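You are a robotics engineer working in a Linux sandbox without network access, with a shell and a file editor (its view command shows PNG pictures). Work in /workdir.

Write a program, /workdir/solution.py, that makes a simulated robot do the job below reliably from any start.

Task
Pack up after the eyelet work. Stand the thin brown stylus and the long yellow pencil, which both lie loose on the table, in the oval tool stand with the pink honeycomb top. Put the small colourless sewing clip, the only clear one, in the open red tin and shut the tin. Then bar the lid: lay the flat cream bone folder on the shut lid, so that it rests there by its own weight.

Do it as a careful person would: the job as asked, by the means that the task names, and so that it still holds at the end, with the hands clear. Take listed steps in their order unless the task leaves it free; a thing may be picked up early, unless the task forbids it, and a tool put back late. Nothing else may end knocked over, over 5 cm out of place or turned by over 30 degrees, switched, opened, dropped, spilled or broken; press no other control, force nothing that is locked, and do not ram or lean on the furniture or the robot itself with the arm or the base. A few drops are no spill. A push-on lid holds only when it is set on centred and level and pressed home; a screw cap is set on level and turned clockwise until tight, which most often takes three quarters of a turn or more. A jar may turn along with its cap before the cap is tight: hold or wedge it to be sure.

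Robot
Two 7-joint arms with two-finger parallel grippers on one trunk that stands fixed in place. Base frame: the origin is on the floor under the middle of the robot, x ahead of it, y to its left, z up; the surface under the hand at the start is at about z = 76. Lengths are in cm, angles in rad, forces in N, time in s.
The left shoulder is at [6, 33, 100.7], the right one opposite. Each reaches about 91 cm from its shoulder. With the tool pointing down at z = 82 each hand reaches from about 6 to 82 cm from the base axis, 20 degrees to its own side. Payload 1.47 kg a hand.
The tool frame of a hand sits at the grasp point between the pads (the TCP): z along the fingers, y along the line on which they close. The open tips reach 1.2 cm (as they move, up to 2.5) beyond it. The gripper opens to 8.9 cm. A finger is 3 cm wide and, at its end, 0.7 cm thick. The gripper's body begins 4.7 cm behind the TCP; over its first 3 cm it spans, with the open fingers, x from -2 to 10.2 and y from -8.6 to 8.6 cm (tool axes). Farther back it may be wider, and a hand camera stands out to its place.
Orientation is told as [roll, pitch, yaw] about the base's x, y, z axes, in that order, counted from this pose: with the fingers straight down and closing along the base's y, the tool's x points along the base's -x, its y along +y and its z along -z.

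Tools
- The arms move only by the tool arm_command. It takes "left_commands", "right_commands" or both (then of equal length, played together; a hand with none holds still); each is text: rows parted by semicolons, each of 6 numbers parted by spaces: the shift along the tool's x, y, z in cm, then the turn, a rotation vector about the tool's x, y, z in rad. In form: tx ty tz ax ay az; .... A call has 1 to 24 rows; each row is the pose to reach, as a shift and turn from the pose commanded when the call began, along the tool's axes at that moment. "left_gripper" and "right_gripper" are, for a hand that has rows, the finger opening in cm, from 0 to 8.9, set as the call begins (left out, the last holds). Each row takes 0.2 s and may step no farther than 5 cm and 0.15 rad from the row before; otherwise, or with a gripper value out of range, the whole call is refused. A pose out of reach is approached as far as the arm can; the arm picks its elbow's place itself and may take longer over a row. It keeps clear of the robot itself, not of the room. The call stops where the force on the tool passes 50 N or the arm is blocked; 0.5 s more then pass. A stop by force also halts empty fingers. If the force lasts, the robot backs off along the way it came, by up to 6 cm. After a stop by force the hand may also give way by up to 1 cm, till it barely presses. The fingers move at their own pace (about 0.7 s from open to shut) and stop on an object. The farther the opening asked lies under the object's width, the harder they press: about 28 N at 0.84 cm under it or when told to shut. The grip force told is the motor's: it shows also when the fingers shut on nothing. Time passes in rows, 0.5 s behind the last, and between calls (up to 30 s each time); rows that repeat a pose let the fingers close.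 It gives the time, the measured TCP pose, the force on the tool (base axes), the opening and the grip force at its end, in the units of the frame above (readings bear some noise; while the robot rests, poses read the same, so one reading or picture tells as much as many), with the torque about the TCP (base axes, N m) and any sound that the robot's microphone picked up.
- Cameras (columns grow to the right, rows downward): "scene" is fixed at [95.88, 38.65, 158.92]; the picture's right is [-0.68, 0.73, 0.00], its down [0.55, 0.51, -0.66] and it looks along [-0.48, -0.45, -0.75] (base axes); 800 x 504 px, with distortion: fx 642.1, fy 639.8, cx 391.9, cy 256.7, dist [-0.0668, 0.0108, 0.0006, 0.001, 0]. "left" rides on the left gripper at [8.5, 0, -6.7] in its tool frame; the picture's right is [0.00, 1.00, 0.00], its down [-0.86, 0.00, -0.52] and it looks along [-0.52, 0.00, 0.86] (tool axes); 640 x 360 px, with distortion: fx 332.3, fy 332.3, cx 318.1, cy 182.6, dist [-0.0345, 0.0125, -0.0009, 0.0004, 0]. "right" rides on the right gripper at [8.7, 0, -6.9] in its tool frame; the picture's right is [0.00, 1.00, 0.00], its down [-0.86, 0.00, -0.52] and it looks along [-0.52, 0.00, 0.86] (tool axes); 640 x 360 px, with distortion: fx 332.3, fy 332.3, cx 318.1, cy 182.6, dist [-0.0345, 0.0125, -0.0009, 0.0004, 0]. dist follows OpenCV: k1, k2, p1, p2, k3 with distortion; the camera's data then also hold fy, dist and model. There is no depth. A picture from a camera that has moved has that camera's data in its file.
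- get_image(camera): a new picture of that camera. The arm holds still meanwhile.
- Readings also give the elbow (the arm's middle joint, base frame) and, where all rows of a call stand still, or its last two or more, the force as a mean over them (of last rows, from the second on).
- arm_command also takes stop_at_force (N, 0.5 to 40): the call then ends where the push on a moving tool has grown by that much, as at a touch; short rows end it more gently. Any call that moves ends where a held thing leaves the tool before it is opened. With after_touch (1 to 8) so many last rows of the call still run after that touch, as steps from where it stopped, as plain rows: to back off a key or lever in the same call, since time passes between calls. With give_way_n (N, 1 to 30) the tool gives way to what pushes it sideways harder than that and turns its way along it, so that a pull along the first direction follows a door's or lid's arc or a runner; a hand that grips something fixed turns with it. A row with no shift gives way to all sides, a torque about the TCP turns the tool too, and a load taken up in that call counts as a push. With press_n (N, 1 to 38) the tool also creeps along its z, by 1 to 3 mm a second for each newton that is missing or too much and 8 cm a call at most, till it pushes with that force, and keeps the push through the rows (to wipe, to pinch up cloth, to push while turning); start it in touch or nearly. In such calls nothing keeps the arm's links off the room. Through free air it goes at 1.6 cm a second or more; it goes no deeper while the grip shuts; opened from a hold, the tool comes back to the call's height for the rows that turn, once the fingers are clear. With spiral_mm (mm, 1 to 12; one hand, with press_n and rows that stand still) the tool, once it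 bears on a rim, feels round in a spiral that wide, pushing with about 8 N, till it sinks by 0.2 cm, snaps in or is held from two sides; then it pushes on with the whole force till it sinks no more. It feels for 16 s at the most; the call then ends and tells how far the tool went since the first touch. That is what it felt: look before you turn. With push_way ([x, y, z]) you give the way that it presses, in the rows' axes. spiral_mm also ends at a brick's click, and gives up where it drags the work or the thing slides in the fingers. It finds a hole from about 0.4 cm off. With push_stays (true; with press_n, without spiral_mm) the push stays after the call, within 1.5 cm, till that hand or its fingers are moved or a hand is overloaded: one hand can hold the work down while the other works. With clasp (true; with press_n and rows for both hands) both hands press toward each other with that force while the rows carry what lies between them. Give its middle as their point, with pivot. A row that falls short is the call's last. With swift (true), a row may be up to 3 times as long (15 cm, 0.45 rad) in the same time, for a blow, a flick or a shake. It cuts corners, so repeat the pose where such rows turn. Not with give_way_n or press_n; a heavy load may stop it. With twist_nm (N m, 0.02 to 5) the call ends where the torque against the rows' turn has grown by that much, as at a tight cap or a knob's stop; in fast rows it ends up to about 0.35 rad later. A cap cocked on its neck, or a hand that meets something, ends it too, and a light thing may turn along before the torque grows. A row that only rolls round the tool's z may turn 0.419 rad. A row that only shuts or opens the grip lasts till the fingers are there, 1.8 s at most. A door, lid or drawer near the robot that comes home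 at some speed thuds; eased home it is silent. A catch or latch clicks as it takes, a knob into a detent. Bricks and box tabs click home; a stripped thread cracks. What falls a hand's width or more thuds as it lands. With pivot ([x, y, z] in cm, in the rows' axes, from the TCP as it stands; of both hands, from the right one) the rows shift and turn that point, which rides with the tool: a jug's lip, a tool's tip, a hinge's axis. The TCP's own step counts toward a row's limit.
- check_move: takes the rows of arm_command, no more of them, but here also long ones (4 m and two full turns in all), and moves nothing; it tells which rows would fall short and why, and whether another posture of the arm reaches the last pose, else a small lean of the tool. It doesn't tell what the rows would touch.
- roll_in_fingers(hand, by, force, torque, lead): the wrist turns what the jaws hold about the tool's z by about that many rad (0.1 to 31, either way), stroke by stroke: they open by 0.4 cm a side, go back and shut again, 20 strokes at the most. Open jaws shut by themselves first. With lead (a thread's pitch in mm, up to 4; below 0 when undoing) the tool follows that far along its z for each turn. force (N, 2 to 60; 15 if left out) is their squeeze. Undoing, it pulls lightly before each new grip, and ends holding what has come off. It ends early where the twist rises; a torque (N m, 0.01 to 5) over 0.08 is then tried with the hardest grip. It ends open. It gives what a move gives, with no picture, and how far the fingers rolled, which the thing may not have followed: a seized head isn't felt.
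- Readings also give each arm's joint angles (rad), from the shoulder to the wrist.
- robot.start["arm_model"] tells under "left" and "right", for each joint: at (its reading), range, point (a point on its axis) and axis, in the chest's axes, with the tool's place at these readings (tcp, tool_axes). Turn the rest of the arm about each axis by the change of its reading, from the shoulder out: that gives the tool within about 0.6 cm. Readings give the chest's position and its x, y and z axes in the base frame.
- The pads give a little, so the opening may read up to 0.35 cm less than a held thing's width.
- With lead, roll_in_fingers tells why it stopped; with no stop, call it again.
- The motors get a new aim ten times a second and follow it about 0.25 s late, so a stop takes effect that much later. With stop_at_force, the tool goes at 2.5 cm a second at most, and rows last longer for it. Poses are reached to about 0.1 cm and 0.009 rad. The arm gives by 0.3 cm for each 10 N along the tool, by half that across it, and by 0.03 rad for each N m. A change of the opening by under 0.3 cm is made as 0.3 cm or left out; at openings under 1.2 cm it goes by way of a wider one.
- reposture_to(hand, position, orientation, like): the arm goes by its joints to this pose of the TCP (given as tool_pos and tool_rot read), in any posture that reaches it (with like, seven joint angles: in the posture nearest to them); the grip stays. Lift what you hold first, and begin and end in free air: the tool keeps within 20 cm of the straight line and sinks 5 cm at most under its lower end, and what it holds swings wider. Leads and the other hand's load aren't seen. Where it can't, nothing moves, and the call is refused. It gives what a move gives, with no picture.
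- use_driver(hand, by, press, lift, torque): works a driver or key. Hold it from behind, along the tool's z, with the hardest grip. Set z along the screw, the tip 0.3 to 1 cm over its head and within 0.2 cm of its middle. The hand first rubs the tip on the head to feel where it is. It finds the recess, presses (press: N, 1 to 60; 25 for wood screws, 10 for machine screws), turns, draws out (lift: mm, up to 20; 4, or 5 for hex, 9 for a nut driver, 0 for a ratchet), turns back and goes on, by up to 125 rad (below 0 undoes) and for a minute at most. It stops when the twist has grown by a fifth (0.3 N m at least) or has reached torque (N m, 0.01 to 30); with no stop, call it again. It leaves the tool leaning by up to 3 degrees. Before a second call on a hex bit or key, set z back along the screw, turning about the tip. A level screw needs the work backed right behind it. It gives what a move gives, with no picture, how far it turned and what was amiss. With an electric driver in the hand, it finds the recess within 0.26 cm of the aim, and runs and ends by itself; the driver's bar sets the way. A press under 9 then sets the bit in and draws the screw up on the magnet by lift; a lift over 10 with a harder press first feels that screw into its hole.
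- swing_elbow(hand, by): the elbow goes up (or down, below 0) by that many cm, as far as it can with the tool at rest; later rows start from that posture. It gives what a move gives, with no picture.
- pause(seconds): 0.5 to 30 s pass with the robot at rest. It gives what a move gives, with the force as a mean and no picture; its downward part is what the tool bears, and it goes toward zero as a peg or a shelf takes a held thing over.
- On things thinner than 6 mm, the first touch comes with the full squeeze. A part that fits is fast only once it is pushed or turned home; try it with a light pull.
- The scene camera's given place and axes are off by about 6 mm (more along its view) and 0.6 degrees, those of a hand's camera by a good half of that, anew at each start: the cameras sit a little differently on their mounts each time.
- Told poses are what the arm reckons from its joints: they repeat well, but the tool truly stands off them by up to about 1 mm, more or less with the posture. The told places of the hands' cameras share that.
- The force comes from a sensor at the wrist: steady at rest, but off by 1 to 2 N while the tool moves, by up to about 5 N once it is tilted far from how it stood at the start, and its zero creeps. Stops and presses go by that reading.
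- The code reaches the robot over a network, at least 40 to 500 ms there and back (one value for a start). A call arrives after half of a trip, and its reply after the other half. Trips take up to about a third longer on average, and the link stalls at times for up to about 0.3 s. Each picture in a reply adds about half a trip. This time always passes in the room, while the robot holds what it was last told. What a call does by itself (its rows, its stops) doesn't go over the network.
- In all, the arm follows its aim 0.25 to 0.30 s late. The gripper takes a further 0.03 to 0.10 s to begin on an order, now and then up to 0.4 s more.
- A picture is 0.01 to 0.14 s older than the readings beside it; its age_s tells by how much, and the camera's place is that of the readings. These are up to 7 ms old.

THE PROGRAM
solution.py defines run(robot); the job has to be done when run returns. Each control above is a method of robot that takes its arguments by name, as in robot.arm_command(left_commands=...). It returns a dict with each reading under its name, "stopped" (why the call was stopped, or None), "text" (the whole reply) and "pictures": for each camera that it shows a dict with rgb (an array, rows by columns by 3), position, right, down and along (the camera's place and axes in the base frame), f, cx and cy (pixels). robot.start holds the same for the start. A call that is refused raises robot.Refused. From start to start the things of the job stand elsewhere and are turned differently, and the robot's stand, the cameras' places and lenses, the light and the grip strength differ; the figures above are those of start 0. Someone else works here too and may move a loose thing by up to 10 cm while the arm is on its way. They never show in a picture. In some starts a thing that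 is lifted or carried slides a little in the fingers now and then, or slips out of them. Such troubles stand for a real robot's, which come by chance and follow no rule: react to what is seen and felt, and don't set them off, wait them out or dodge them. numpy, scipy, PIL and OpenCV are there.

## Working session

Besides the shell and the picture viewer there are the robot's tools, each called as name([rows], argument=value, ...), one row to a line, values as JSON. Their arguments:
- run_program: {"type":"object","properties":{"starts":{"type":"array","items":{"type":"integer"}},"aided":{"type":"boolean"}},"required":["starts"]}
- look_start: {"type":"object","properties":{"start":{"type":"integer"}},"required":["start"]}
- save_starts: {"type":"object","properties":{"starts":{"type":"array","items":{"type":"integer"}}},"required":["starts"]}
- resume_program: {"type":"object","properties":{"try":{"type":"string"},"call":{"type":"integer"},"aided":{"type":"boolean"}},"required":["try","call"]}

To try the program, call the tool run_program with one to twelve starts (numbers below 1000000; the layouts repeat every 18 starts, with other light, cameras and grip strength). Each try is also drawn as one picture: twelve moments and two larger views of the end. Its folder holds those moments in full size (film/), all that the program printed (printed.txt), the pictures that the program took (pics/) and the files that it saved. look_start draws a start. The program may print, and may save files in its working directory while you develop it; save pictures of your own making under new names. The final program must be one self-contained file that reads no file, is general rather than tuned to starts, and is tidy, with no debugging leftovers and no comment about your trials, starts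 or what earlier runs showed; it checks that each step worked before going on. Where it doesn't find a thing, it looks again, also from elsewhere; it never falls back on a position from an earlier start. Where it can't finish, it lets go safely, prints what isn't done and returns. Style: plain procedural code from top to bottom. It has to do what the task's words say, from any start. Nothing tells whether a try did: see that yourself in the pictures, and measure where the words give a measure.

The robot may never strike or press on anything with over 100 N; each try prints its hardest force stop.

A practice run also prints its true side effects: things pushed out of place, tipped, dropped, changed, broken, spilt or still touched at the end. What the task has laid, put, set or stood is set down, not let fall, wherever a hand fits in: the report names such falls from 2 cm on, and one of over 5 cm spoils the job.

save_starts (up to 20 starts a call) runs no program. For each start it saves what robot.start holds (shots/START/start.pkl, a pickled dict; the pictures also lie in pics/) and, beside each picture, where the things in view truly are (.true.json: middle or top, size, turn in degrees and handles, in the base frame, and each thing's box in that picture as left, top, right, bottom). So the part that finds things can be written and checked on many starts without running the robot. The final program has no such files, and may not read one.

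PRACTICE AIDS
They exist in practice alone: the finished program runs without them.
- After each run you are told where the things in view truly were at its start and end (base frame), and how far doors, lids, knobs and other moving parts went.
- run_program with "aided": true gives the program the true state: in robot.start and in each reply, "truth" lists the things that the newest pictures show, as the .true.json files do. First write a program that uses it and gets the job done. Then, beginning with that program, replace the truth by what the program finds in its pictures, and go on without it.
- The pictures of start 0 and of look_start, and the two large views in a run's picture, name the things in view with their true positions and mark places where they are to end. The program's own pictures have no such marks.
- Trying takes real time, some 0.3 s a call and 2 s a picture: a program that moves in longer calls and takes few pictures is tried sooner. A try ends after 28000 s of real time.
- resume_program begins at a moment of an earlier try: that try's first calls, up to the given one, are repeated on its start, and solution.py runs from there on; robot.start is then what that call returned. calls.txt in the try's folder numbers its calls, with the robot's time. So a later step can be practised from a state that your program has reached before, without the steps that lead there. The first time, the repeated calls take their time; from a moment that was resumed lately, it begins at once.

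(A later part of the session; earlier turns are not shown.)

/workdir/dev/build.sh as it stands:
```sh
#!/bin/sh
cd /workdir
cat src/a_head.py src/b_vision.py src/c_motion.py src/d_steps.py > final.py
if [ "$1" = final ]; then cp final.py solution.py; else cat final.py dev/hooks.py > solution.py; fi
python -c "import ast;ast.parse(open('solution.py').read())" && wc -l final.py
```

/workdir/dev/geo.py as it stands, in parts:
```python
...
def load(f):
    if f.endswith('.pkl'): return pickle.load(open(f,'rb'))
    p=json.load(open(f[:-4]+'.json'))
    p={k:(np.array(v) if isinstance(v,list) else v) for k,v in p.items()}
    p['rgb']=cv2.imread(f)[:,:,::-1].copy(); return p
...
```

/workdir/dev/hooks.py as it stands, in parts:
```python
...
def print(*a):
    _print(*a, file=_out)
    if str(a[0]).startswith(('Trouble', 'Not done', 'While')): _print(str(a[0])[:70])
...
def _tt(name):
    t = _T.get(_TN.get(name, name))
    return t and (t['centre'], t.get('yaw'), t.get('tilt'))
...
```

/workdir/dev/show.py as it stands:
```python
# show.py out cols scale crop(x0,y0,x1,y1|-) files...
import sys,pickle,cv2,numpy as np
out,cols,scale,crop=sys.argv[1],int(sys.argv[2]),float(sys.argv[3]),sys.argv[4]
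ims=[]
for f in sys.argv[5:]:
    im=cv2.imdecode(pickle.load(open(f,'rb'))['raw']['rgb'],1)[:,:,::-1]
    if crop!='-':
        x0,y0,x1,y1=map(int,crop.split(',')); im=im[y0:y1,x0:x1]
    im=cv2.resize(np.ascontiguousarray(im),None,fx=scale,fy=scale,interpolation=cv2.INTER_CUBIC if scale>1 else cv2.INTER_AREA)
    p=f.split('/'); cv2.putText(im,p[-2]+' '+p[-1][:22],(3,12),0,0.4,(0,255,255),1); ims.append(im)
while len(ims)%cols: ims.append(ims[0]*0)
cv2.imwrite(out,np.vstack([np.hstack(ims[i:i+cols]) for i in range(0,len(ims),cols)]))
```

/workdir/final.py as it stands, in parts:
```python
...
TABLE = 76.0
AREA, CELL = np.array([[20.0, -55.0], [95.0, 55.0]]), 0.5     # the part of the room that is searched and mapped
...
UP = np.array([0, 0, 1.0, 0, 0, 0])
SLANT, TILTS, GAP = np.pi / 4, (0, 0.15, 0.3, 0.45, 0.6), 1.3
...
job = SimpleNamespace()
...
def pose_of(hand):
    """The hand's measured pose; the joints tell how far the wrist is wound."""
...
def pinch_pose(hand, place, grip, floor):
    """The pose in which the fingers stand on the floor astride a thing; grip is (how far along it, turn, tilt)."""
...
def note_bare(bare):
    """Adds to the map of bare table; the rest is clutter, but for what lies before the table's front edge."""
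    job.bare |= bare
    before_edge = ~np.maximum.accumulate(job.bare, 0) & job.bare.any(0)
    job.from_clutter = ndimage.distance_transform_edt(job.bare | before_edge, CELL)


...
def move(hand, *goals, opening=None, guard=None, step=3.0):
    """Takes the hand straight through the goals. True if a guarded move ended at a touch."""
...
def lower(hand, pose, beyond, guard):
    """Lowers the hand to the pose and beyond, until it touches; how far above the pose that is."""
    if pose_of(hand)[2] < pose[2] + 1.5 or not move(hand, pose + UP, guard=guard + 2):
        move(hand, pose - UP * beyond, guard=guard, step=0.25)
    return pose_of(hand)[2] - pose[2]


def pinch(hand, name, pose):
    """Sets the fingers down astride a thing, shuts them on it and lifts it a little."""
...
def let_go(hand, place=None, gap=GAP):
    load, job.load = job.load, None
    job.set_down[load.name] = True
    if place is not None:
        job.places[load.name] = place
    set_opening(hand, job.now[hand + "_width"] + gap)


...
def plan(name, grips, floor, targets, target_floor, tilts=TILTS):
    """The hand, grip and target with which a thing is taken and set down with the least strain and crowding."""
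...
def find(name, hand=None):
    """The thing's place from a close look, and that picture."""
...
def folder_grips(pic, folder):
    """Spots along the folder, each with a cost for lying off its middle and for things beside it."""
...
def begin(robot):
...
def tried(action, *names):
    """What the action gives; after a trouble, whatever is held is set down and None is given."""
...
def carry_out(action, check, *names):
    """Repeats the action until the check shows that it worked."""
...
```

```bash
cd /workdir; dev/build.sh; cat > dev/x5.py <<'E'

_set = set_opening
PRE = [0]
def set_opening(hand, opening):
    if abs(opening - 1.75) < 0.01 and PRE[0]:
        move(hand, pose_of(hand) - UP * PRE[0], opening=opening)
    else:
        _set(hand, opening)
def grip_test(along, pre):
    PRE[0] = pre
    folder, pic = find("folder")
    a = along * np.sign(folder_grips(pic, folder)[0][0])
    hand, grip, target = plan("folder", [(a, 0)], TABLE + 0.2, [folder], TABLE + 0.2, TILTS[1:])
    pinch(hand, "folder", pinch_pose(hand, folder, grip, TABLE + 0.2))
    print('GRIP', along, pre, grip, job.now[hand + '_width'], _tt('folder'), _tt('pear card'))
    lower(hand, job.load.pose, 0.5, 3); let_go(hand, folder)
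def run(robot):
    begin(robot); tried(park, 'right'); tried(survey)
    print('clip', carry_out(put_clip, clip_in_tin))
    job.attempt = 0
    for along, pre in ((3.5, 0), (3.5, 0.12), (3.5, 0), (3.5, 0.12)):
        tried(grip_test, along, pre)
    tried(park, job.busy)
E
cat final.py dev/hooks.py dev/x5.py > solution.py
```

```text
1193 final.py
```

run_program(starts=[21,17,4,13,18,23,10,15], aided=true)

```text
start 21: the program ran to its end; ended at 171 s after 87 calls; force stops 0; side effects: none; picture: runs/016_start21/film.png
truly, at the start (base frame, cm): pencil middle [32.5, -31.8, 76.4], turned -90.0 degrees; tool stand middle [50.0, -18.0, 77.7], turned -90.0 degrees; embossing stylus middle [31.0, -10.9, 76.3], turned -90.0 degrees; sewing clip middle [46.0, 12.0, 76.3], turned -90.0 degrees; eyelet tin middle [45.0, 0.0, 76.5], turned -90.0 degrees; tin lid middle [45.0, 5.4, 80.4], turned to 115.0 degrees (shut 0.0, open 115.0); bone folder middle [68.6, -26.1, 76.5], turned -174.0 degrees; clip jaw middle [46.0, 11.8, 76.6], turned to -0.0 degrees (shut 0.0, open 32.0); eyelet middle [45.0, 2.2, 76.3], turned -53.0 degrees; eyelet middle [45.9, 1.1, 76.3], turned -53.0 degrees; eyelet middle [43.8, 0.0, 76.3], turned -53.0 degrees; eyelet middle [45.7, -1.1, 76.3], turned -53.0 degrees; eyelet middle [45.3, -2.2, 76.3], turned -53.0 degrees; plain gift tag middle [58.3, 26.5, 76.0], turned 121.0 degrees; tag end middle [60.6, 27.9, 76.0], turned to 0.0 degrees (shut 0.0, open 80.0); pear card middle [67.5, -31.8, 77.6], turned 23.0 degrees
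truly, at the end (base frame, cm): pencil middle [32.5, -31.8, 76.4], turned -90.0 degrees; tool stand middle [50.0, -18.0, 77.7], turned -90.0 degrees; embossing stylus middle [31.0, -10.9, 76.3], turned -90.0 degrees; sewing clip middle [47.0, -1.6, 76.4], turned -90.0 degrees; eyelet tin middle [45.0, 0.0, 76.5], turned -90.0 degrees; tin lid middle [45.0, 5.4, 80.4], turned to 115.0 degrees (shut 0.0, open 115.0); bone folder middle [68.8, -25.5, 76.5], turned -175.0 degrees; plain gift tag middle [58.3, 26.5, 76.0], turned 121.0 degrees; plain gift tag middle [61.0, 36.2, 76.0], turned 38.0 degrees; tag end middle [60.6, 27.9, 76.0], turned to 0.0 degrees (shut 0.0, open 80.0); tag end middle [62.6, 34.1, 76.0], turned to 0.0 degrees (shut 0.0, open 80.0); album page middle [62.5, 46.5, 76.0], turned -73.0 degrees; pear card middle [67.5, -31.8, 77.6], turned 22.0 degrees; offcut card middle [67.9, -37.1, 76.0], turned 19.0 degrees; rubber stamp middle [60.0, -66.0, 79.2], turned -80.0 degrees; garden photo middle [70.5, 28.5, 76.0], turned -109.0 degrees
truly, parts that move: tin lid turns from 0 (shut) to 115 (open) degrees: 115 at the start, 115 to 115 on the way, 115 at the end; clip jaw turns from 0 (shut) to 32 (open) degrees: -0 at the start, -0 to 2 on the way, -0 at the end; tag end turns from 0 (shut) to 80 (open) degrees: 0 at the start, 0 to 0 on the way, 0 at the end; tag end turns from 0 (shut) to 80 (open) degrees: 0 at the start, 0 to 0 on the way, 0 at the end; tag end turns from 0 (shut) to 80 (open) degrees: 0 at the start, 0 to 0 on the way, 0 at the end; clip jaw turns from 0 (shut) to 32 (open) degrees: 2 at the start, 2 to 2 on the way, 2 at the end; booklet cover turns from 0 (shut) to 178 (open) degrees: -0 at the start, -0 to -0 on the way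, -0 at the end; clip jaw turns from 0 (shut) to 32 (open) degrees: 2.1 at the start, 2.1 to 2.1 on the way, 2.1 at the end

start 17: the program ran to its end; ended at 164 s after 86 calls; force stops 0; side effects: none; picture: runs/016_start17/film.png
truly, at the start (base frame, cm): pencil middle [32.5, -31.8, 76.4], turned -90.0 degrees; tool stand middle [50.0, -18.0, 77.7], turned -90.0 degrees; embossing stylus middle [31.0, -10.9, 76.3], turned -90.0 degrees; sewing clip middle [46.0, 12.0, 76.3], turned -90.0 degrees; eyelet tin middle [45.0, 0.0, 76.5], turned -90.0 degrees; tin lid middle [45.0, 5.4, 80.4], turned to 115.0 degrees (shut 0.0, open 115.0); bone folder middle [68.6, -26.1, 76.5], turned -174.0 degrees; clip jaw middle [46.0, 11.8, 76.6], turned to -0.0 degrees (shut 0.0, open 32.0); eyelet middle [45.0, 2.2, 76.3], turned -53.0 degrees; eyelet middle [43.8, 0.0, 76.3], turned -53.0 degrees; eyelet middle [45.9, 1.1, 76.3], turned -53.0 degrees; eyelet middle [45.7, -1.1, 76.3], turned -53.0 degrees; eyelet middle [45.3, -2.2, 76.3], turned -53.0 degrees; plain gift tag middle [58.3, 26.5, 76.0], turned 121.0 degrees; pear card middle [67.5, -31.8, 77.6], turned 23.0 degrees; tag end middle [60.6, 27.9, 76.0], turned to 0.0 degrees (shut 0.0, open 80.0)
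truly, at the end (base frame, cm): pencil middle [32.5, -31.8, 76.4], turned -90.0 degrees; tool stand middle [50.0, -18.0, 77.7], turned -90.0 degrees; embossing stylus middle [31.0, -10.9, 76.3], turned -90.0 degrees; sewing clip middle [43.3, -2.0, 76.4], turned -54.0 degrees; eyelet tin middle [45.0, 0.0, 76.5], turned -90.0 degrees; tin lid middle [45.0, 5.4, 80.4], turned to 115.0 degrees (shut 0.0, open 115.0); bone folder middle [68.7, -25.9, 76.5], turned -175.0 degrees; pear card middle [67.5, -31.7, 77.6], turned 22.0 degrees; clip jaw middle [43.4, -2.2, 76.7], turned to -0.0 degrees (shut 0.0, open 32.0); rubber stamp middle [60.0, -66.0, 79.2], turned -80.0 degrees; ruler middle [71.6, -42.1, 76.2], turned -33.0 degrees; eyelet middle [45.3, -2.2, 76.3], turned -53.0 degrees; eyelet middle [45.0, 2.2, 76.3], turned -53.0 degrees
truly, parts that move: tin lid turns from 0 (shut) to 115 (open) degrees: 115 at the start, 115 to 115 on the way, 115 at the end; clip jaw turns from 0 (shut) to 32 (open) degrees: -0 at the start, -0 to 2 on the way, -0 at the end; tag end turns from 0 (shut) to 80 (open) degrees: 0 at the start, 0 to 0 on the way, 0 at the end; tag end turns from 0 (shut) to 80 (open) degrees: 0 at the start, 0 to 0 on the way, 0 at the end; tag end turns from 0 (shut) to 80 (open) degrees: 0 at the start, 0 to 0 on the way, 0 at the end; clip jaw turns from 0 (shut) to 32 (open) degrees: 2 at the start, 2 to 2 on the way, 2 at the end; booklet cover turns from 0 (shut) to 178 (open) degrees: -0 at the start, -0 to -0 on the way, -0 at the end; clip jaw turns from 0 (shut) to 32 (open) degrees: 2.1 at the start, 2.1 to 2.1 on the way, 2.1 at the end

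start 4: the program ran to its end; ended at 200 s after 86 calls; force stops 0; side effects: none; picture: runs/016_start4/film.png
truly, at the start (base frame, cm): pencil middle [37.5, -11.8, 76.4], turned -90.0 degrees; tool stand middle [55.0, 2.0, 77.7], turned -90.0 degrees; embossing stylus middle [36.0, 9.1, 76.3], turned -90.0 degrees; sewing clip middle [51.0, 32.0, 76.3], turned -90.0 degrees; eyelet tin middle [50.0, 20.0, 76.5], turned -90.0 degrees; tin lid middle [50.0, 25.4, 80.4], turned to 115.0 degrees (shut 0.0, open 115.0); bone folder middle [73.6, -6.1, 76.5], turned -174.0 degrees; clip jaw middle [51.0, 31.8, 76.6], turned to -0.0 degrees (shut 0.0, open 32.0); eyelet middle [50.0, 22.2, 76.3], turned -53.0 degrees; eyelet middle [48.8, 20.0, 76.3], turned -53.0 degrees; eyelet middle [50.9, 21.1, 76.3], turned -53.0 degrees; eyelet middle [50.7, 18.9, 76.3], turned -53.0 degrees; eyelet middle [50.3, 17.8, 76.3], turned -53.0 degrees
truly, at the end (base frame, cm): pencil middle [37.5, -11.8, 76.4], turned -90.0 degrees; tool stand middle [55.0, 2.0, 77.7], turned -90.0 degrees; embossing stylus middle [36.0, 9.1, 76.3], turned -90.0 degrees; sewing clip middle [48.5, 18.1, 76.4], turned -59.0 degrees; eyelet tin middle [50.0, 20.0, 76.5], turned -90.0 degrees; tin lid middle [50.0, 25.4, 80.4], turned to 115.0 degrees (shut 0.0, open 115.0); bone folder middle [73.7, -6.0, 76.5], turned -172.0 degrees; eyelet middle [50.0, 22.2, 76.3], turned -53.0 degrees; eyelet middle [48.8, 20.0, 76.3], turned -53.0 degrees; eyelet middle [50.9, 21.1, 76.3], turned -53.0 degrees; clip jaw middle [48.6, 18.0, 76.7], turned to -0.0 degrees (shut 0.0, open 32.0); eyelet middle [50.7, 18.9, 76.3], turned -53.0 degrees; eyelet middle [50.3, 17.8, 76.3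], turned -53.0 degrees; rubber stamp middle [65.0, -46.0, 79.2], turned -80.0 degrees; title card middle [65.0, -58.0, 76.0], turned -94.0 degrees
truly, parts that move: tin lid turns from 0 (shut) to 115 (open) degrees: 115 at the start, 115 to 115 on the way, 115 at the end; clip jaw turns from 0 (shut) to 32 (open) degrees: -0 at the start, -0 to -0 on the way, -0 at the end; clip jaw turns from 0 (shut) to 32 (open) degrees: -0 at the start, -0 to -0 on the way, -0 at the end; clip jaw turns from 0 (shut) to 32 (open) degrees: 2 at the start, 2 to 2 on the way, 2 at the end; booklet cover turns from 0 (shut) to 178 (open) degrees: -0 at the start, -0 to -0 on the way, -0 at the end; tag end turns from 0 (shut) to 80 (open) degrees: 0 at the start, 0 to 0 on the way, -0 at the end; clip jaw turns from 0 (shut) to 32 (open) degrees: -0 at the start, -0 to -0 on the way, -0 at the end; clip jaw turns from 0 (shut) to 32 (open) degrees: -0 at the start, -0 to -0 on the way, -0 at the end

start 13: the program ran to its end; ended at 171 s after 85 calls; force stops 0; side effects: card pear was pushed out of place; picture: runs/016_start13/film.png
truly, at the start (base frame, cm): pencil middle [47.5, -31.8, 76.4], turned -90.0 degrees; tool stand middle [65.0, -18.0, 77.7], turned -90.0 degrees; embossing stylus middle [46.0, -10.9, 76.3], turned -90.0 degrees; sewing clip middle [61.0, 12.0, 76.3], turned -90.0 degrees; eyelet tin middle [60.0, 0.0, 76.5], turned -90.0 degrees; tin lid middle [60.0, 5.4, 80.4], turned to 115.0 degrees (shut 0.0, open 115.0); bone folder middle [83.6, -26.1, 76.5], turned -174.0 degrees; clip jaw middle [61.0, 11.8, 76.6], turned to -0.0 degrees (shut 0.0, open 32.0); eyelet middle [60.0, 2.2, 76.3], turned -53.0 degrees; eyelet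 middle [58.8, 0.0, 76.3], turned -53.0 degrees; eyelet middle [60.9, 1.1, 76.3], turned -53.0 degrees; eyelet middle [60.7, -1.1, 76.3], turned -53.0 degrees; eyelet middle [60.3, -2.2, 76.3], turned -53.0 degrees; plain gift tag middle [73.3, 26.5, 76.0], turned 121.0 degrees
truly, at the end (base frame, cm): pencil middle [47.5, -31.8, 76.4], turned -90.0 degrees; tool stand middle [65.0, -18.0, 77.7], turned -90.0 degrees; embossing stylus middle [46.0, -10.9, 76.3], turned -90.0 degrees; sewing clip middle [62.2, -1.5, 76.4], turned -91.0 degrees; eyelet tin middle [60.0, 0.0, 76.5], turned -90.0 degrees; tin lid middle [60.0, 5.4, 80.4], turned to 115.0 degrees (shut 0.0, open 115.0); bone folder middle [83.8, -25.7, 76.5], turned -174.0 degrees
truly, parts that move: tin lid turns from 0 (shut) to 115 (open) degrees: 115 at the start, 115 to 115 on the way, 115 at the end; clip jaw turns from 0 (shut) to 32 (open) degrees: -0 at the start, -0 to -0 on the way, -0 at the end; tag end turns from 0 (shut) to 80 (open) degrees: 0 at the start, 0 to 0 on the way, 0 at the end; tag end turns from 0 (shut) to 80 (open) degrees: 0 at the start, 0 to 0 on the way, 0 at the end; tag end turns from 0 (shut) to 80 (open) degrees: 0 at the start, 0 to 0 on the way, -0 at the end; clip jaw turns from 0 (shut) to 32 (open) degrees: -0 at the start, -0 to -0 on the way, -0 at the end; clip jaw turns from 0 (shut) to 32 (open) degrees: 2 at the start, 2 to 2 on the way, 2 at the end; booklet cover turns from 0 (shut) to 178 (open) degrees: -0 at the start, -0 to -0 on the way, -0 at the end

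start 18: the program ran to its end; ended at 173 s after 85 calls; force stops 0; side effects: none; picture: runs/016_start18/film.png
truly, at the start (base frame, cm): pencil middle [42.5, -21.8, 76.4], turned -90.0 degrees; tool stand middle [60.0, -8.0, 77.7], turned -90.0 degrees; embossing stylus middle [41.0, -0.9, 76.3], turned -90.0 degrees; sewing clip middle [56.0, 22.0, 76.3], turned -90.0 degrees; eyelet tin middle [55.0, 10.0, 76.5], turned -90.0 degrees; tin lid middle [55.0, 15.4, 80.4], turned to 115.0 degrees (shut 0.0, open 115.0); bone folder middle [78.6, -16.1, 76.5], turned -174.0 degrees; eyelet middle [53.8, 10.0, 76.3], turned -53.0 degrees; eyelet middle [55.0, 12.2, 76.3], turned -53.0 degrees; clip jaw middle [56.0, 21.8, 76.6], turned to -0.0 degrees (shut 0.0, open 32.0); eyelet middle [55.9, 11.1, 76.3], turned -53.0 degrees; eyelet middle [55.7, 8.9, 76.3], turned -53.0 degrees; eyelet middle [55.3, 7.8, 76.3], turned -53.0 degrees; plain gift tag middle [68.3, 36.5, 76.0], turned 121.0 degrees; tag end middle [70.6, 37.9, 76.0], turned to 0.0 degrees (shut 0.0, open 80.0); clip jaw middle [76.9, 5.2, 76.8], turned to 2.0 degrees (shut 0.0, open 32.0)
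truly, at the end (base frame, cm): pencil middle [42.5, -21.8, 76.4], turned -90.0 degrees; tool stand middle [60.0, -8.0, 77.7], turned -90.0 degrees; embossing stylus middle [41.0, -0.9, 76.3], turned -90.0 degrees; sewing clip middle [53.4, 8.4, 76.4], turned -61.0 degrees; eyelet tin middle [55.0, 10.0, 76.5], turned -90.0 degrees; tin lid middle [55.0, 15.4, 80.4], turned to 115.0 degrees (shut 0.0, open 115.0); bone folder middle [78.7, -15.9, 76.6], turned -174.0 degrees; eyelet middle [55.0, 12.2, 76.3], turned -53.0 degrees; plain gift tag middle [68.3, 36.5, 76.0], turned 121.0 degrees; eyelet middle [53.8, 10.0, 76.3], turned -53.0 degrees; eyelet middle [55.9, 11.1, 76.3], turned -53.0 degrees; clip jaw middle [53.5, 8.2, 76.7], turned to -0.0 degrees (shut 0.0, open 32.0); eyelet middle [55.7, 8.9, 76.3], turned -53.0 degrees; tag end middle [70.6, 37.9, 76.0], turned to 0.0 degrees (shut 0.0, open 80.0); eyelet middle [55.3, 7.8, 76.3], turned -53.0 degrees
truly, parts that move: tin lid turns from 0 (shut) to 115 (open) degrees: 115 at the start, 115 to 115 on the way, 115 at the end; clip jaw turns from 0 (shut) to 32 (open) degrees: -0 at the start, -0 to -0 on the way, -0 at the end; tag end turns from 0 (shut) to 80 (open) degrees: 0 at the start, 0 to 0 on the way, 0 at the end; clip jaw turns from 0 (shut) to 32 (open) degrees: 2 at the start, 2 to 2 on the way, 2 at the end; clip jaw turns from 0 (shut) to 32 (open) degrees: -0 at the start, -0 to 2 on the way, -0 at the end; booklet cover turns from 0 (shut) to 178 (open) degrees: -0 at the start, -0 to -0 on the way, -0 at the end; clip jaw turns from 0 (shut) to 32 (open) degrees: -0 at the start, -0 to -0 on the way, -0 at the end; clip jaw turns from 0 (shut) to 32 (open) degrees: -0 at the start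, -0 to -0 on the way, -0 at the end

start 23: the program ran to its end; ended at 170 s after 85 calls; force stops 0; side effects: none; picture: runs/016_start23/film.png
truly, at the start (base frame, cm): pencil middle [42.5, -11.7, 76.4], turned -90.0 degrees; tool stand middle [60.0, 2.0, 77.7], turned -90.0 degrees; embossing stylus middle [41.0, 9.1, 76.3], turned -90.0 degrees; sewing clip middle [56.0, 32.0, 76.3], turned -90.0 degrees; eyelet tin middle [55.0, 20.0, 76.5], turned -90.0 degrees; tin lid middle [55.0, 25.4, 80.4], turned to 115.0 degrees (shut 0.0, open 115.0); bone folder middle [78.6, -6.1, 76.5], turned -174.0 degrees; eyelet middle [55.3, 17.8, 76.3], turned -53.0 degrees; eyelet middle [55.7, 18.9, 76.3], turned -53.0 degrees; eyelet middle [53.8, 20.0, 76.3], turned -53.0 degrees; eyelet middle [55.9, 21.1, 76.3], turned -53.0 degrees; eyelet middle [55.0, 22.2, 76.3], turned -53.0 degrees; clip jaw middle [56.0, 31.8, 76.6], turned to -0.0 degrees (shut 0.0, open 32.0); pear card middle [77.5, -11.8, 77.6], turned 23.0 degrees; offcut card middle [77.9, -17.1, 76.0], turned 19.0 degrees; glue bottle middle [80.1, 11.4, 78.2], turned 146.0 degrees
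truly, at the end (base frame, cm): pencil middle [42.5, -11.7, 76.4], turned -90.0 degrees; tool stand middle [60.0, 2.0, 77.7], turned -90.0 degrees; embossing stylus middle [41.0, 9.1, 76.3], turned -90.0 degrees; sewing clip middle [53.7, 17.9, 76.4], turned -134.0 degrees; eyelet tin middle [55.0, 20.0, 76.5], turned -90.0 degrees; tin lid middle [55.0, 25.4, 80.4], turned to 115.0 degrees (shut 0.0, open 115.0); bone folder middle [78.5, -6.0, 76.5], turned -173.0 degrees; eyelet middle [55.0, 22.2, 76.3], turned -53.0 degrees; eyelet middle [53.8, 20.0, 76.3], turned -53.0 degrees; eyelet middle [55.9, 21.1, 76.3], turned -53.0 degrees; clip jaw middle [53.5, 17.8, 76.7], turned to -0.0 degrees (shut 0.0, open 32.0); eyelet middle [55.7, 18.9, 76.3], turned -53.0 degrees; eyelet middle [55.3, 17.8, 76.3], turned -53.0 degrees; plain gift tag middle [68.2, 46.5, 76.0], turned 121.0 degrees; rubber stamp middle [70.0, -46.0, 79.2], turned -80.0 degrees; tag end middle [70.6, 47.9, 76.0], turned to 0.0 degrees (shut 0.0, open 80.0)
truly, parts that move: tin lid turns from 0 (shut) to 115 (open) degrees: 115 at the start, 115 to 115 on the way, 115 at the end; clip jaw turns from 0 (shut) to 32 (open) degrees: -0 at the start, -0 to -0 on the way, -0 at the end; clip jaw turns from 0 (shut) to 32 (open) degrees: -0 at the start, -0 to -0 on the way, -0 at the end; clip jaw turns from 0 (shut) to 32 (open) degrees: 2 at the start, 2 to 2 on the way, 2 at the end; booklet cover turns from 0 (shut) to 178 (open) degrees: -0 at the start, -0 to -0 on the way, -0 at the end; tag end turns from 0 (shut) to 80 (open) degrees: 0 at the start, 0 to 0 on the way, 0 at the end; clip jaw turns from 0 (shut) to 32 (open) degrees: -0 at the start, -0 to -0 on the way, -0 at the end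; clip jaw turns from 0 (shut) to 32 (open) degrees: -0 at the start, -0 to -0 on the way, -0 at the end

start 10: the program ran to its end; ended at 168 s after 85 calls; force stops 0; side effects: none; picture: runs/016_start10/film.png
truly, at the start (base frame, cm): pencil middle [47.5, -16.7, 76.4], turned -90.0 degrees; tool stand middle [65.0, -3.0, 77.7], turned -90.0 degrees; embossing stylus middle [46.0, 4.1, 76.3], turned -90.0 degrees; sewing clip middle [61.0, 27.0, 76.3], turned -90.0 degrees; eyelet tin middle [60.0, 15.0, 76.5], turned -90.0 degrees; tin lid middle [60.0, 20.4, 80.4], turned to 115.0 degrees (shut 0.0, open 115.0); bone folder middle [83.6, -11.1, 76.5], turned -174.0 degrees; eyelet middle [60.3, 12.8, 76.3], turned -53.0 degrees; eyelet middle [60.7, 13.9, 76.3], turned -53.0 degrees; eyelet middle [58.8, 15.0, 76.3], turned -53.0 degrees; eyelet middle [60.9, 16.1, 76.3], turned -53.0 degrees; eyelet middle [60.0, 17.2, 76.3], turned -53.0 degrees; clip jaw middle [61.0, 26.8, 76.6], turned to -0.0 degrees (shut 0.0, open 32.0); pear card middle [82.5, -16.8, 77.6], turned 23.0 degrees
truly, at the end (base frame, cm): pencil middle [47.5, -16.7, 76.4], turned -90.0 degrees; tool stand middle [65.0, -3.0, 77.7], turned -90.0 degrees; embossing stylus middle [46.0, 4.1, 76.3], turned -90.0 degrees; sewing clip middle [58.5, 13.3, 76.4], turned -59.0 degrees; eyelet tin middle [60.0, 15.0, 76.5], turned -90.0 degrees; tin lid middle [60.0, 20.4, 80.4], turned to 115.0 degrees (shut 0.0, open 115.0); bone folder middle [83.8, -11.2, 76.7], turned -175.0 degrees; eyelet middle [60.0, 17.2, 76.3], turned -53.0 degrees; eyelet middle [58.8, 15.0, 76.3], turned -53.0 degrees; eyelet middle [60.9, 16.1, 76.3], turned -53.0 degrees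; clip jaw middle [58.6, 13.1, 76.7], turned to -0.0 degrees (shut 0.0, open 32.0); eyelet middle [60.7, 13.9, 76.3], turned -53.0 degrees; eyelet middle [60.3, 12.8, 76.3], turned -53.0 degrees
truly, parts that move: tin lid turns from 0 (shut) to 115 (open) degrees: 115 at the start, 115 to 115 on the way, 115 at the end; clip jaw turns from 0 (shut) to 32 (open) degrees: -0 at the start, -0 to -0 on the way, -0 at the end; clip jaw turns from 0 (shut) to 32 (open) degrees: -0 at the start, -0 to -0 on the way, -0 at the end; clip jaw turns from 0 (shut) to 32 (open) degrees: 2 at the start, 2 to 2 on the way, 2 at the end; tag end turns from 0 (shut) to 80 (open) degrees: 0 at the start, 0 to 0 on the way, 0 at the end; tag end turns from 0 (shut) to 80 (open) degrees: 0 at the start, 0 to 0 on the way, 0 at the end; tag end turns from 0 (shut) to 80 (open) degrees: 0 at the start, 0 to 0 on the way, 0 at the end; clip jaw turns from 0 (shut) to 32 (open) degrees: -0 at the start, -0 to -0 on the way, -0 at the end

start 15: the program ran to its end; ended at 171 s after 82 calls; force stops 0; side effects: card pear was pushed out of place; picture: runs/016_start15/film.png
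truly, at the start (base frame, cm): pencil middle [42.5, -31.7, 76.4], turned -90.0 degrees; tool stand middle [60.0, -18.0, 77.7], turned -90.0 degrees; embossing stylus middle [41.0, -10.9, 76.3], turned -90.0 degrees; sewing clip middle [56.0, 12.0, 76.3], turned -90.0 degrees; eyelet tin middle [55.0, 0.0, 76.5], turned -90.0 degrees; tin lid middle [55.0, 5.4, 80.4], turned to 115.0 degrees (shut 0.0, open 115.0); bone folder middle [78.6, -26.1, 76.5], turned -174.0 degrees; clip jaw middle [56.0, 11.8, 76.6], turned to -0.0 degrees (shut 0.0, open 32.0); eyelet middle [55.0, 2.2, 76.3], turned -53.0 degrees; eyelet middle [53.8, 0.0, 76.3], turned -53.0 degrees; eyelet middle [55.9, 1.1, 76.3], turned -53.0 degrees; eyelet middle [55.7, -1.1, 76.3], turned -53.0 degrees; eyelet middle [55.3, -2.2, 76.3], turned -53.0 degrees; pear card middle [77.5, -31.8, 77.6], turned 23.0 degrees; offcut card middle [77.9, -37.1, 76.0], turned 19.0 degrees; ruler middle [81.6, -42.1, 76.2], turned -33.0 degrees
truly, at the end (base frame, cm): pencil middle [42.5, -31.7, 76.4], turned -90.0 degrees; tool stand middle [60.0, -18.0, 77.7], turned -90.0 degrees; embossing stylus middle [41.0, -10.9, 76.3], turned -90.0 degrees; sewing clip middle [53.9, -1.8, 76.4], turned -135.0 degrees; eyelet tin middle [55.0, 0.0, 76.5], turned -90.0 degrees; tin lid middle [55.0, 5.4, 80.4], turned to 115.0 degrees (shut 0.0, open 115.0); bone folder middle [78.8, -26.0, 76.5], turned -175.0 degrees; plain gift tag middle [68.2, 26.5, 76.0], turned 121.0 degrees; plain gift tag middle [71.0, 36.2, 76.0], turned 38.0 degrees; tag end middle [70.6, 27.9, 76.0], turned to 0.0 degrees (shut 0.0, open 80.0); tag end middle [72.6, 34.1, 76.0], turned to 0.0 degrees (shut 0.0, open 80.0)
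truly, parts that move: tin lid turns from 0 (shut) to 115 (open) degrees: 115 at the start, 115 to 115 on the way, 115 at the end; clip jaw turns from 0 (shut) to 32 (open) degrees: -0 at the start, -0 to 2 on the way, 2 at the end; tag end turns from 0 (shut) to 80 (open) degrees: 0 at the start, 0 to 0 on the way, 0 at the end; tag end turns from 0 (shut) to 80 (open) degrees: 0 at the start, 0 to 0 on the way, 0 at the end; tag end turns from 0 (shut) to 80 (open) degrees: 0 at the start, 0 to 0 on the way, 0 at the end; clip jaw turns from 0 (shut) to 32 (open) degrees: -0 at the start, -0 to -0 on the way, -0 at the end; clip jaw turns from 0 (shut) to 32 (open) degrees: 2 at the start, 2 to 2 on the way, 2 at the end; booklet cover turns from 0 (shut) to 178 (open) degrees: -0 at the start, -0 to -0 on the way, -0 at the end
```

```bash
cd /workdir; for s in 21 17 4 13 18 23 10 15; do echo "== $s"; grep "GRIP\|Trouble\|MOVED\|draw_out" runs/016_start$s/log.txt | sed 's/np.float64//g; s/3.141592653589793/pi/' | cut -c1-200; done
```

```text
== 21
  MOVED sewing clip [47.0, -1.7, 77.4] -90.0 -> [47.0, -1.6, 76.4] -90.0 0
GRIP 3.5 0 ((3.5), pi, 0.15) 1.85 ([68.7, -26.1, 78.0], -174.0, 0) ([67.5, -31.8, 77.6], 23.0, 22)
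GRIP 3.5 0.12 ((-3.5), 0, 0.15) 1.85 ([68.5, -26.0, 77.8], -174.0, 1) ([67.5, -31.8, 77.6], 23.0, 22)
GRIP 3.5 0 ((3.5), pi, 0.15) 1.85 ([68.7, -25.8, 78.0], -175.0, 0) ([67.5, -31.8, 77.6], 22.0, 22)
GRIP 3.5 0.12 ((3.5), pi, 0.15) 1.85 ([68.7, -25.6, 77.9], -175.0, 0) ([67.5, -31.8, 77.6], 22.0, 22)
== 17
  MOVED sewing clip [43.2, -1.7, 77.4] -60.0 -> [43.3, -2.0, 76.4] -54.0 0
GRIP 3.5 0 ((3.5), pi, 0.15) 1.84 ([68.6, -26.1, 77.9], -175.0, 0) ([67.5, -31.8, 77.6], 23.0, 22)
GRIP 3.5 0.12 ((3.5), pi, 0.15) 1.84 ([68.6, -26.2, 77.8], -174.0, 0) ([67.5, -31.8, 77.6], 23.0, 22)
GRIP 3.5 0 ((3.5), pi, 0.15) 1.84 ([68.7, -26.1, 78.0], -174.0, 0) ([67.5, -31.8, 77.6], 22.0, 22)
GRIP 3.5 0.12 ((3.5), pi, 0.15) 1.84 ([68.6, -25.9, 77.8], -174.0, 0) ([67.5, -31.7, 77.6], 22.0, 22)
== 4
  MOVED sewing clip [48.5, 18.2, 77.5] -61.0 -> [48.5, 18.1, 76.4] -59.0 0
GRIP 3.5 0 ((-3.5), 0, 0.15) 1.85 ([73.5, -6.1, 77.9], -174.0, 0) ([72.4, -11.6, 77.5], 22.0, 21)
GRIP 3.5 0.12 ((3.5), pi, 0.15) 1.85 ([73.5, -6.1, 77.8], -174.0, 0) ([72.3, -11.2, 77.5], 20.0, 21)
GRIP 3.5 0 ((-3.5), pi, 0.45) 1.85 ([73.6, -6.0, 78.0], -173.0, 2) ([72.2, -11.0, 76.4], 20.0, 2)
GRIP 3.5 0.12 ((-3.5), pi, 0.45) 1.85 ([73.6, -6.1, 77.8], -172.0, 1) ([72.2, -11.1, 76.4], 19.0, 2)
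== 13
  MOVED sewing clip [62.2, -1.6, 77.4] -90.0 -> [62.2, -1.5, 76.4] -91.0 0
GRIP 3.5 0 ((3.5), pi, 0.3) 1.85 ([83.6, -26.0, 78.0], -174.0, 1) ([82.5, -31.8, 77.6], 22.0, 22)
GRIP 3.5 0.12 ((3.5), pi, 0.3) 1.85 ([83.6, -26.0, 77.8], -173.0, 0) ([82.4, -31.6, 77.5], 22.0, 21)
GRIP 3.5 0 ((3.5), pi, 0.3) 1.85 ([83.6, -25.9, 77.9], -174.0, 0) ([82.4, -31.5, 77.5], 22.0, 20)
GRIP 3.5 0.12 ((3.5), pi, 0.3) 1.85 ([83.7, -25.8, 77.8], -174.0, 1) ([82.1, -31.0, 76.4], 19.0, 2)
== 18
  MOVED sewing clip [53.4, 8.3, 77.4] -60.0 -> [53.4, 8.4, 76.4] -61.0 0
GRIP 3.5 0 ((3.5), pi, 0.3) 1.84 ([78.6, -16.1, 77.9], -174.0, 0) ([77.5, -21.7, 77.5], 23.0, 22)
GRIP 3.5 0.12 ((3.5), pi, 0.3) 1.84 ([78.6, -16.0, 77.8], -174.0, 0) ([77.4, -21.5, 77.5], 22.0, 21)
GRIP 3.5 0 ((-3.5), pi, 0.45) 1.84 ([78.6, -16.0, 78.0], -174.0, 4) ([77.4, -21.4, 77.5], 22.0, 21)
GRIP 3.5 0.12 ((-3.5), pi, 0.45) 1.84 ([78.7, -16.0, 77.9], -174.0, 1) ([77.4, -21.3, 77.5], 21.0, 20)
== 23
  MOVED sewing clip [53.7, 18.0, 77.5] -135.0 -> [53.7, 17.9, 76.4] -134.0 0
GRIP 3.5 0 ((3.5), pi, 0.3) 1.84 ([78.6, -6.1, 78.0], -174.0, 1) ([77.5, -11.8, 77.6], 23.0, 22)
GRIP 3.5 0.12 ((-3.5), 0, 0.3) 1.84 ([78.6, -6.2, 77.9], -174.0, 1) ([77.5, -11.5, 77.5], 24.0, 21)
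GRIP 3.5 0 ((3.5), pi, 0.3) 1.84 ([78.6, -6.1, 78.0], -173.0, 1) ([77.5, -11.5, 77.5], 23.0, 21)
GRIP 3.5 0.12 ((-3.5), 0, 0.3) 1.84 ([78.5, -5.9, 77.8], -173.0, 0) ([77.5, -11.4, 77.5], 23.0, 21)
== 10
  MOVED sewing clip [58.6, 13.2, 77.4] -60.0 -> [58.5, 13.3, 76.4] -59.0 0
GRIP 3.5 0 ((3.5), pi, 0.45) 1.85 ([83.6, -11.1, 78.1], -174.0, 4) ([82.1, -16.1, 76.8], 21.0, 9)
GRIP 3.5 0.12 ((3.5), 0, 0.6) 1.85 ([83.7, -11.2, 77.9], -175.0, 1) ([81.9, -16.6, 76.7], 15.0, 5)
GRIP 3.5 0 ((3.5), 0, 0.6) 1.85 ([83.7, -11.2, 78.2], -175.0, 5) ([81.8, -16.7, 76.7], 14.0, 5)
GRIP 3.5 0.12 ((-3.5), pi, 0.6) 1.85 ([83.7, -11.2, 78.2], -175.0, 6) ([81.8, -16.8, 76.7], 13.0, 6)
== 15
  MOVED sewing clip [53.9, -1.9, 77.5] -135.0 -> [53.9, -1.8, 76.4] -135.0 0
GRIP 3.5 0 ((3.5), pi, 0.15) 1.83 ([78.6, -26.1, 78.0], -175.0, 0) ([77.5, -31.7, 77.5], 22.0, 22)
GRIP 3.5 0.12 ((3.5), pi, 0.15) 1.83 ([78.6, -26.2, 77.8], -175.0, 1) ([77.1, -31.0, 76.4], 19.0, 2)
GRIP 3.5 0 ((-3.5), pi, 0.45) 1.83 ([78.7, -26.1, 78.0], -176.0, 0) ([77.0, -31.0, 76.3], 18.0, 2)
GRIP 3.5 0.12 ((-3.5), pi, 0.45) 1.83 ([78.6, -26.1, 77.8], -175.0, 1) ([76.9, -30.9, 76.3], 17.0, 1)
```

```bash
cd /workdir; grep -n "grip_test" runs/016_start10/log.txt | head -16 | cut -c1-220; sed -n 28,48p runs/016_start10/calls.txt; python dev/show.py /tmp/a.png 2 1 - runs/016_start10/p*grip_test*.pkl
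```

```text
70:    83.9 grip_test/find/look/travel/park/travel/move l 10 [ 35.07  38.09 100.01  -0.     0.    -0.01] w 8.84 F [0.3, 0.0, -0.7]   
71:    87.5 grip_test/find/look/travel/move r 14 [ 75.85 -13.26  91.29   0.27   0.77   0.22] w 8.89 F [1.2, 0.1, -0.6]   
72:  PIC p08_grip_test-find-look offset [ 0.57 -0.13 -0.2 ] real 187
76:    90.4 grip_test/pinch/travel/move r 6 [ 79.95 -11.47  86.64   0.1    0.45   0.04] w 3.17 F [0.6, -0.2, -0.4]   
77:    92.5 grip_test/pinch/travel/move r 2 [ 79.82 -11.44  83.03   0.1    0.44   0.04] w 3.17 F [0.9, 0.0, -0.5]   
78:    94.3 grip_test/pinch/lower/move r 1 [ 79.84 -11.43  80.09   0.1    0.44   0.04] w 3.17 F [0.6, 0.1, -0.1]   
79:    96.3 grip_test/pinch/lower/move r 7 [ 79.87 -11.43  79.07   0.11   0.45   0.05] w 3.17 F [0.7, 0.1, 0.2] stopped in row  
81:    97.3 grip_test/pinch/set_opening/set_opening r 1 [ 79.87 -11.44  79.11   0.11   0.45   0.05] w 1.85 F [0.8, -0.5, 0.5]   
82:    98.4 grip_test/pinch/set_opening/set_opening r 1 [ 79.86 -11.44  79.11   0.11   0.45   0.05] w 1.85 F [0.3, -0.2, 0.2]   
83:    99.9 grip_test/pinch/move r 4 [ 79.82 -11.41  80.56   0.11   0.45   0.05] w 1.85 F [0.5, -0.2, -0.8]   ([83.6, -11.1, 78.1], -174.0, 4)
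85:   102.2 grip_test/lower/move r 8 [ 79.95 -11.41  79.12   0.11   0.45   0.05] w 1.85 F [0.3, 0.0, -0.1] stopped in row  ([83.7, -11.1, 76.7], -174.0, 4)
87:   103.3 grip_test/let_go/set_opening/set_opening r 1 [ 79.94 -11.41  79.14   0.11   0.45   0.05] w 3.12 F [0.2, 0.6, 0.2]   
88:   104.8 grip_test/find/look/travel/move r 3 [ 79.89 -11.42  86.47   0.11   0.45   0.05] w 3.12 F [0.1, 0.0, -0.5]   
89:   107.5 grip_test/find/look/travel/move r 6 [ 75.93 -13.09  91.24   0.27   0.77   0.21] w 8.89 F [1.1, -0.1, -0.4]   
90:  PIC p09_grip_test-find-look offset [ 0.56 -0.11 -0.23] real 351
94:   110.8 grip_test/pinch/travel/move r 4 [ 86.81 -10.82  86.44   0.09   0.6    0.06] w 3.19 F [0.7, 0.0, -0.5]   
28 68.9 s arm_command
29 72.1 s arm_command
30 73.2 s arm_command
31 74.7 s arm_command
32 75.7 s arm_command
33 77.2 s arm_command
34 79.9 s arm_command
35 80.0 s get_image
36 83.9 s arm_command
37 87.5 s arm_command
38 87.7 s get_image
39 90.4 s arm_command
40 92.5 s arm_command
41 94.3 s arm_command
42 96.3 s arm_command
43 97.3 s arm_command
44 98.4 s arm_command
45 99.9 s arm_command
46 102.2 s arm_command
47 103.3 s arm_command
48 104.8 s arm_command
```

View /tmp/a.png

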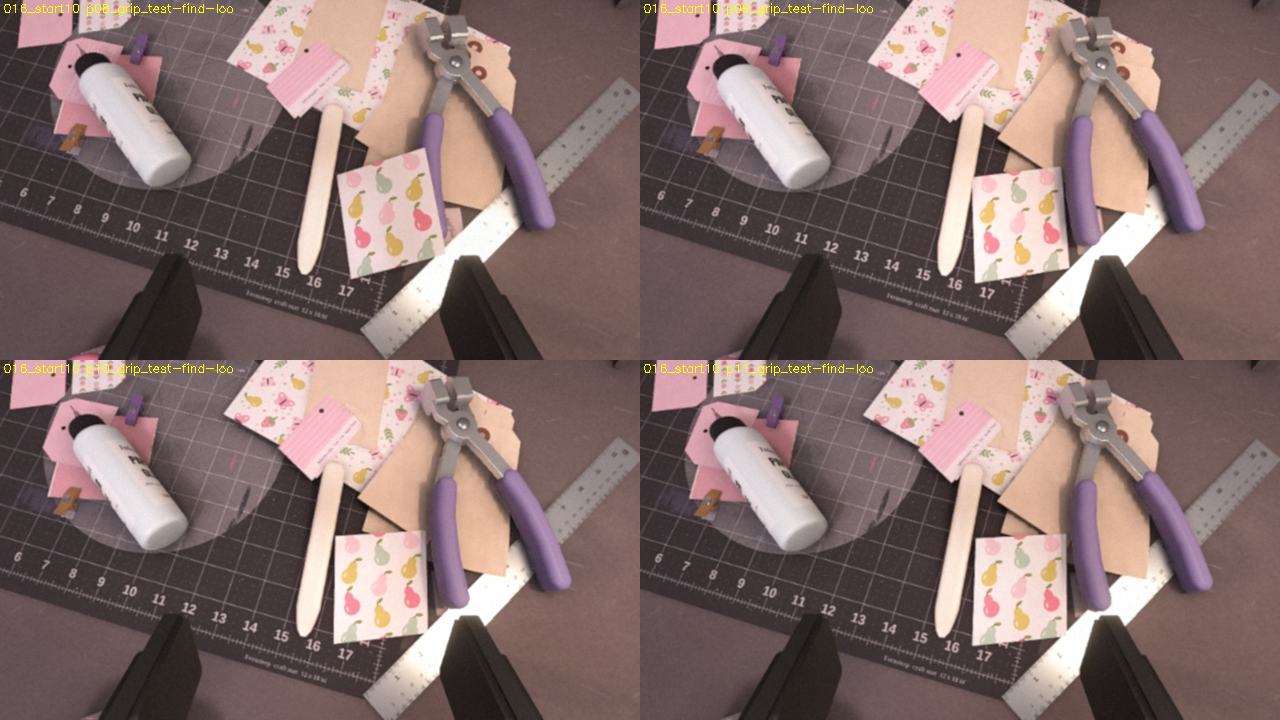

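```bash
cd /workdir; cat > dev/x6.py <<'E'

import pickle, sys
np.set_printoptions(precision=2, suppress=True, linewidth=200)
LAST = {}
def report(tag, r):
    o = []
    seen = {}
    for t in r.get('truth') or []:
        if not (t['centre'][0] > 70 and t['centre'][1] < 5) or 'yaw' not in t: continue
        key = (t['name'], tuple(t['size']))
        v = np.r_[t['centre'], t['yaw'], t['tilt']]
        if key not in LAST: LAST[key] = v
        d = v - LAST[key]
        if np.abs(d[:3]).max() > 0.05 or np.abs(d[3:]).max() > 0.5: o.append('%s%s' % (t['name'][:9], np.round(d, 1).tolist()))
        LAST[key] = v
    print(tag, pose_of('right')[:3], r['right_width'], r['right_wrist_force'][2], ' '.join(o))
_command = command
def command(hand, rows, opening=None, guard=None):
    try: return _command(hand, rows, opening, guard)
    finally: report('%d %s' % (len(rows), opening), job.now)
def setup(robot):
    job.robot, job.now = robot, dict(robot.start)
    job.places, job.standing, job.set_down = {'folder': FOLDER}, {}, {}
    job.load, job.busy, job.lid_home, job.attempt = None, 'right', False, 0
    job.bare = np.ones(np.round((AREA[1] - AREA[0]) / CELL).astype(int), bool); note_bare(job.bare)
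    report('start', robot.start)
E
grep -A2 "p08_grip" runs/016_start10/log.txt | cut -c1-200
cat > dev/x6b.py <<'E'
FOLDER = np.array([83.6, -11.1, 3.25])
def run(robot):
    setup(robot)
    print([(t['name'], t['centre'], t.get('size'), t.get('foot_top_z')) for t in robot.start['truth'] if 'mat' in t['name'] or 'paper' in t['name'] or 'sheet' in t['name']])
    pinch('right', 'folder', pinch_pose('right', FOLDER, (3.5, np.pi, 0.45), TABLE + 0.2))
    set_opening('right', 0)
E
cat final.py dev/x6.py dev/x6b.py > solution.py
```

```text
  PIC p08_grip_test-find-look offset [ 0.57 -0.13 -0.2 ] real 187
     match ('folder', array([ 83.52, -11.07,   3.24]), 0.82)
     recognise ('folder', array([ 83.52, -11.07,   3.24]), ([83.6, -11.1, 76.5], -174.0, 0))
```

resume_program(try="016_start10", call=38, aided=true)

```text
start 10: the program ran to its end; ended at 98 s after 7 calls; force stops 0; side effects: bone folder is still touched; picture: runs/017_start10/film.png
truly, at the start (base frame, cm): pencil middle [47.5, -16.7, 76.4], turned -90.0 degrees; tool stand middle [65.0, -3.0, 77.7], turned -90.0 degrees; embossing stylus middle [46.0, 4.1, 76.3], turned -90.0 degrees; sewing clip middle [61.0, 27.0, 76.3], turned -90.0 degrees; eyelet tin middle [60.0, 15.0, 76.5], turned -90.0 degrees; tin lid middle [60.0, 20.4, 80.4], turned to 115.0 degrees (shut 0.0, open 115.0); bone folder middle [83.6, -11.1, 76.5], turned -174.0 degrees; eyelet middle [60.3, 12.8, 76.3], turned -53.0 degrees; eyelet middle [60.7, 13.9, 76.3], turned -53.0 degrees; eyelet middle [58.8, 15.0, 76.3], turned -53.0 degrees; eyelet middle [60.9, 16.1, 76.3], turned -53.0 degrees; eyelet middle [60.0, 17.2, 76.3], turned -53.0 degrees; clip jaw middle [61.0, 26.8, 76.6], turned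 to -0.0 degrees (shut 0.0, open 32.0); pear card middle [82.5, -16.8, 77.6], turned 23.0 degrees
truly, at the end (base frame, cm): pencil middle [47.5, -16.7, 76.4], turned -90.0 degrees; tool stand middle [65.0, -3.0, 77.7], turned -90.0 degrees; embossing stylus middle [46.0, 4.1, 76.3], turned -90.0 degrees; sewing clip middle [58.5, 13.3, 76.4], turned -59.0 degrees; eyelet tin middle [60.0, 15.0, 76.5], turned -90.0 degrees; tin lid middle [60.0, 20.4, 80.4], turned to 115.0 degrees (shut 0.0, open 115.0); bone folder middle [83.6, -11.1, 77.9], turned -174.0 degrees; pear card middle [82.5, -16.6, 77.5], turned 23.0 degrees; offcut card middle [82.9, -22.1, 76.0], turned 19.0 degrees; punch pliers middle [91.3, -19.7, 77.5], turned 22.0 degrees; offcut card middle [92.7, -7.2, 76.4], turned 154.0 degrees; offcut card middle [92.9, -7.5, 76.4], turned 153.0 degrees; luggage tag middle [92.5, -17.7, 76.3], turned 178.0 degrees; luggage tag middle [93.6, -18.4, 76.4], turned 159.0 degrees; luggage tag middle [91.9, -22.1, 76.3], turned -179.0 degrees; glue bottle middle [85.1, 6.4, 78.2], turned 146.0 degrees
truly, parts that move: tin lid turns from 0 (shut) to 115 (open) degrees: 115 at the start, 115 to 115 on the way, 115 at the end; clip jaw turns from 0 (shut) to 32 (open) degrees: -0 at the start, -0 to -0 on the way, -0 at the end; clip jaw turns from 0 (shut) to 32 (open) degrees: -0 at the start, -0 to -0 on the way, -0 at the end; clip jaw turns from 0 (shut) to 32 (open) degrees: 2 at the start, 2 to 2 on the way, 2 at the end; tag end turns from 0 (shut) to 80 (open) degrees: 0 at the start, 0 to 0 on the way, 0 at the end; tag end turns from 0 (shut) to 80 (open) degrees: 0 at the start, 0 to 0 on the way, 0 at the end; tag end turns from 0 (shut) to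 80 (open) degrees: 0 at the start, 0 to 0 on the way, 0 at the end; clip jaw turns from 0 (shut) to 32 (open) degrees: -0 at the start, -0 to -0 on the way, -0 at the end
start [ 75.84 -13.31  91.28] 8.89 -0.6 
[]
6 3.1500000000000004 [ 80.04 -11.54  83.13] 3.17 -0.4 
2 None [ 79.89 -11.47  80.13] 3.17 -0.5 
7 None [ 79.95 -11.45  79.1 ] 3.17 0.0 
1 1.75 [ 79.95 -11.46  79.14] 1.85 0.3 offcut ca[0.0, 0.0, 0.1, 0.0, 0.0] offcut ca[0.0, 0.0, 0.0, 0.0, 1.0]
1 0 [ 79.93 -11.46  79.14] 1.85 0.1 pear card[0.0, 0.1, 0.0, -1.0, 0.0] offcut ca[0.0, 0.0, -0.1, 0.0, 0.0]
4 None [ 79.9  -11.46  80.53] 1.85 -0.4 bone fold[0.0, 0.0, 1.4, 0.0, 0.0] pear card[0.0, 0.1, -0.1, 1.0, 0.0] offcut ca[0.0, 0.0, 0.0, 0.0, -1.0]
1 0 [ 79.92 -11.46  80.54] 1.85 -0.5
```

```bash
cd /workdir; cat > dev/x6b.py <<'E'
FOLDER = np.array([83.52, -11.07, 3.24])
def run(robot):
    setup(robot)
    set_opening('right', 1.75)
    set_opening('right', 0)
    move('right', pose_of('right') + UP * 1.5, step=0.5)
    set_opening('right', 0)
E
cat final.py dev/x6.py dev/x6b.py > solution.py
```

```text
(no output)
```

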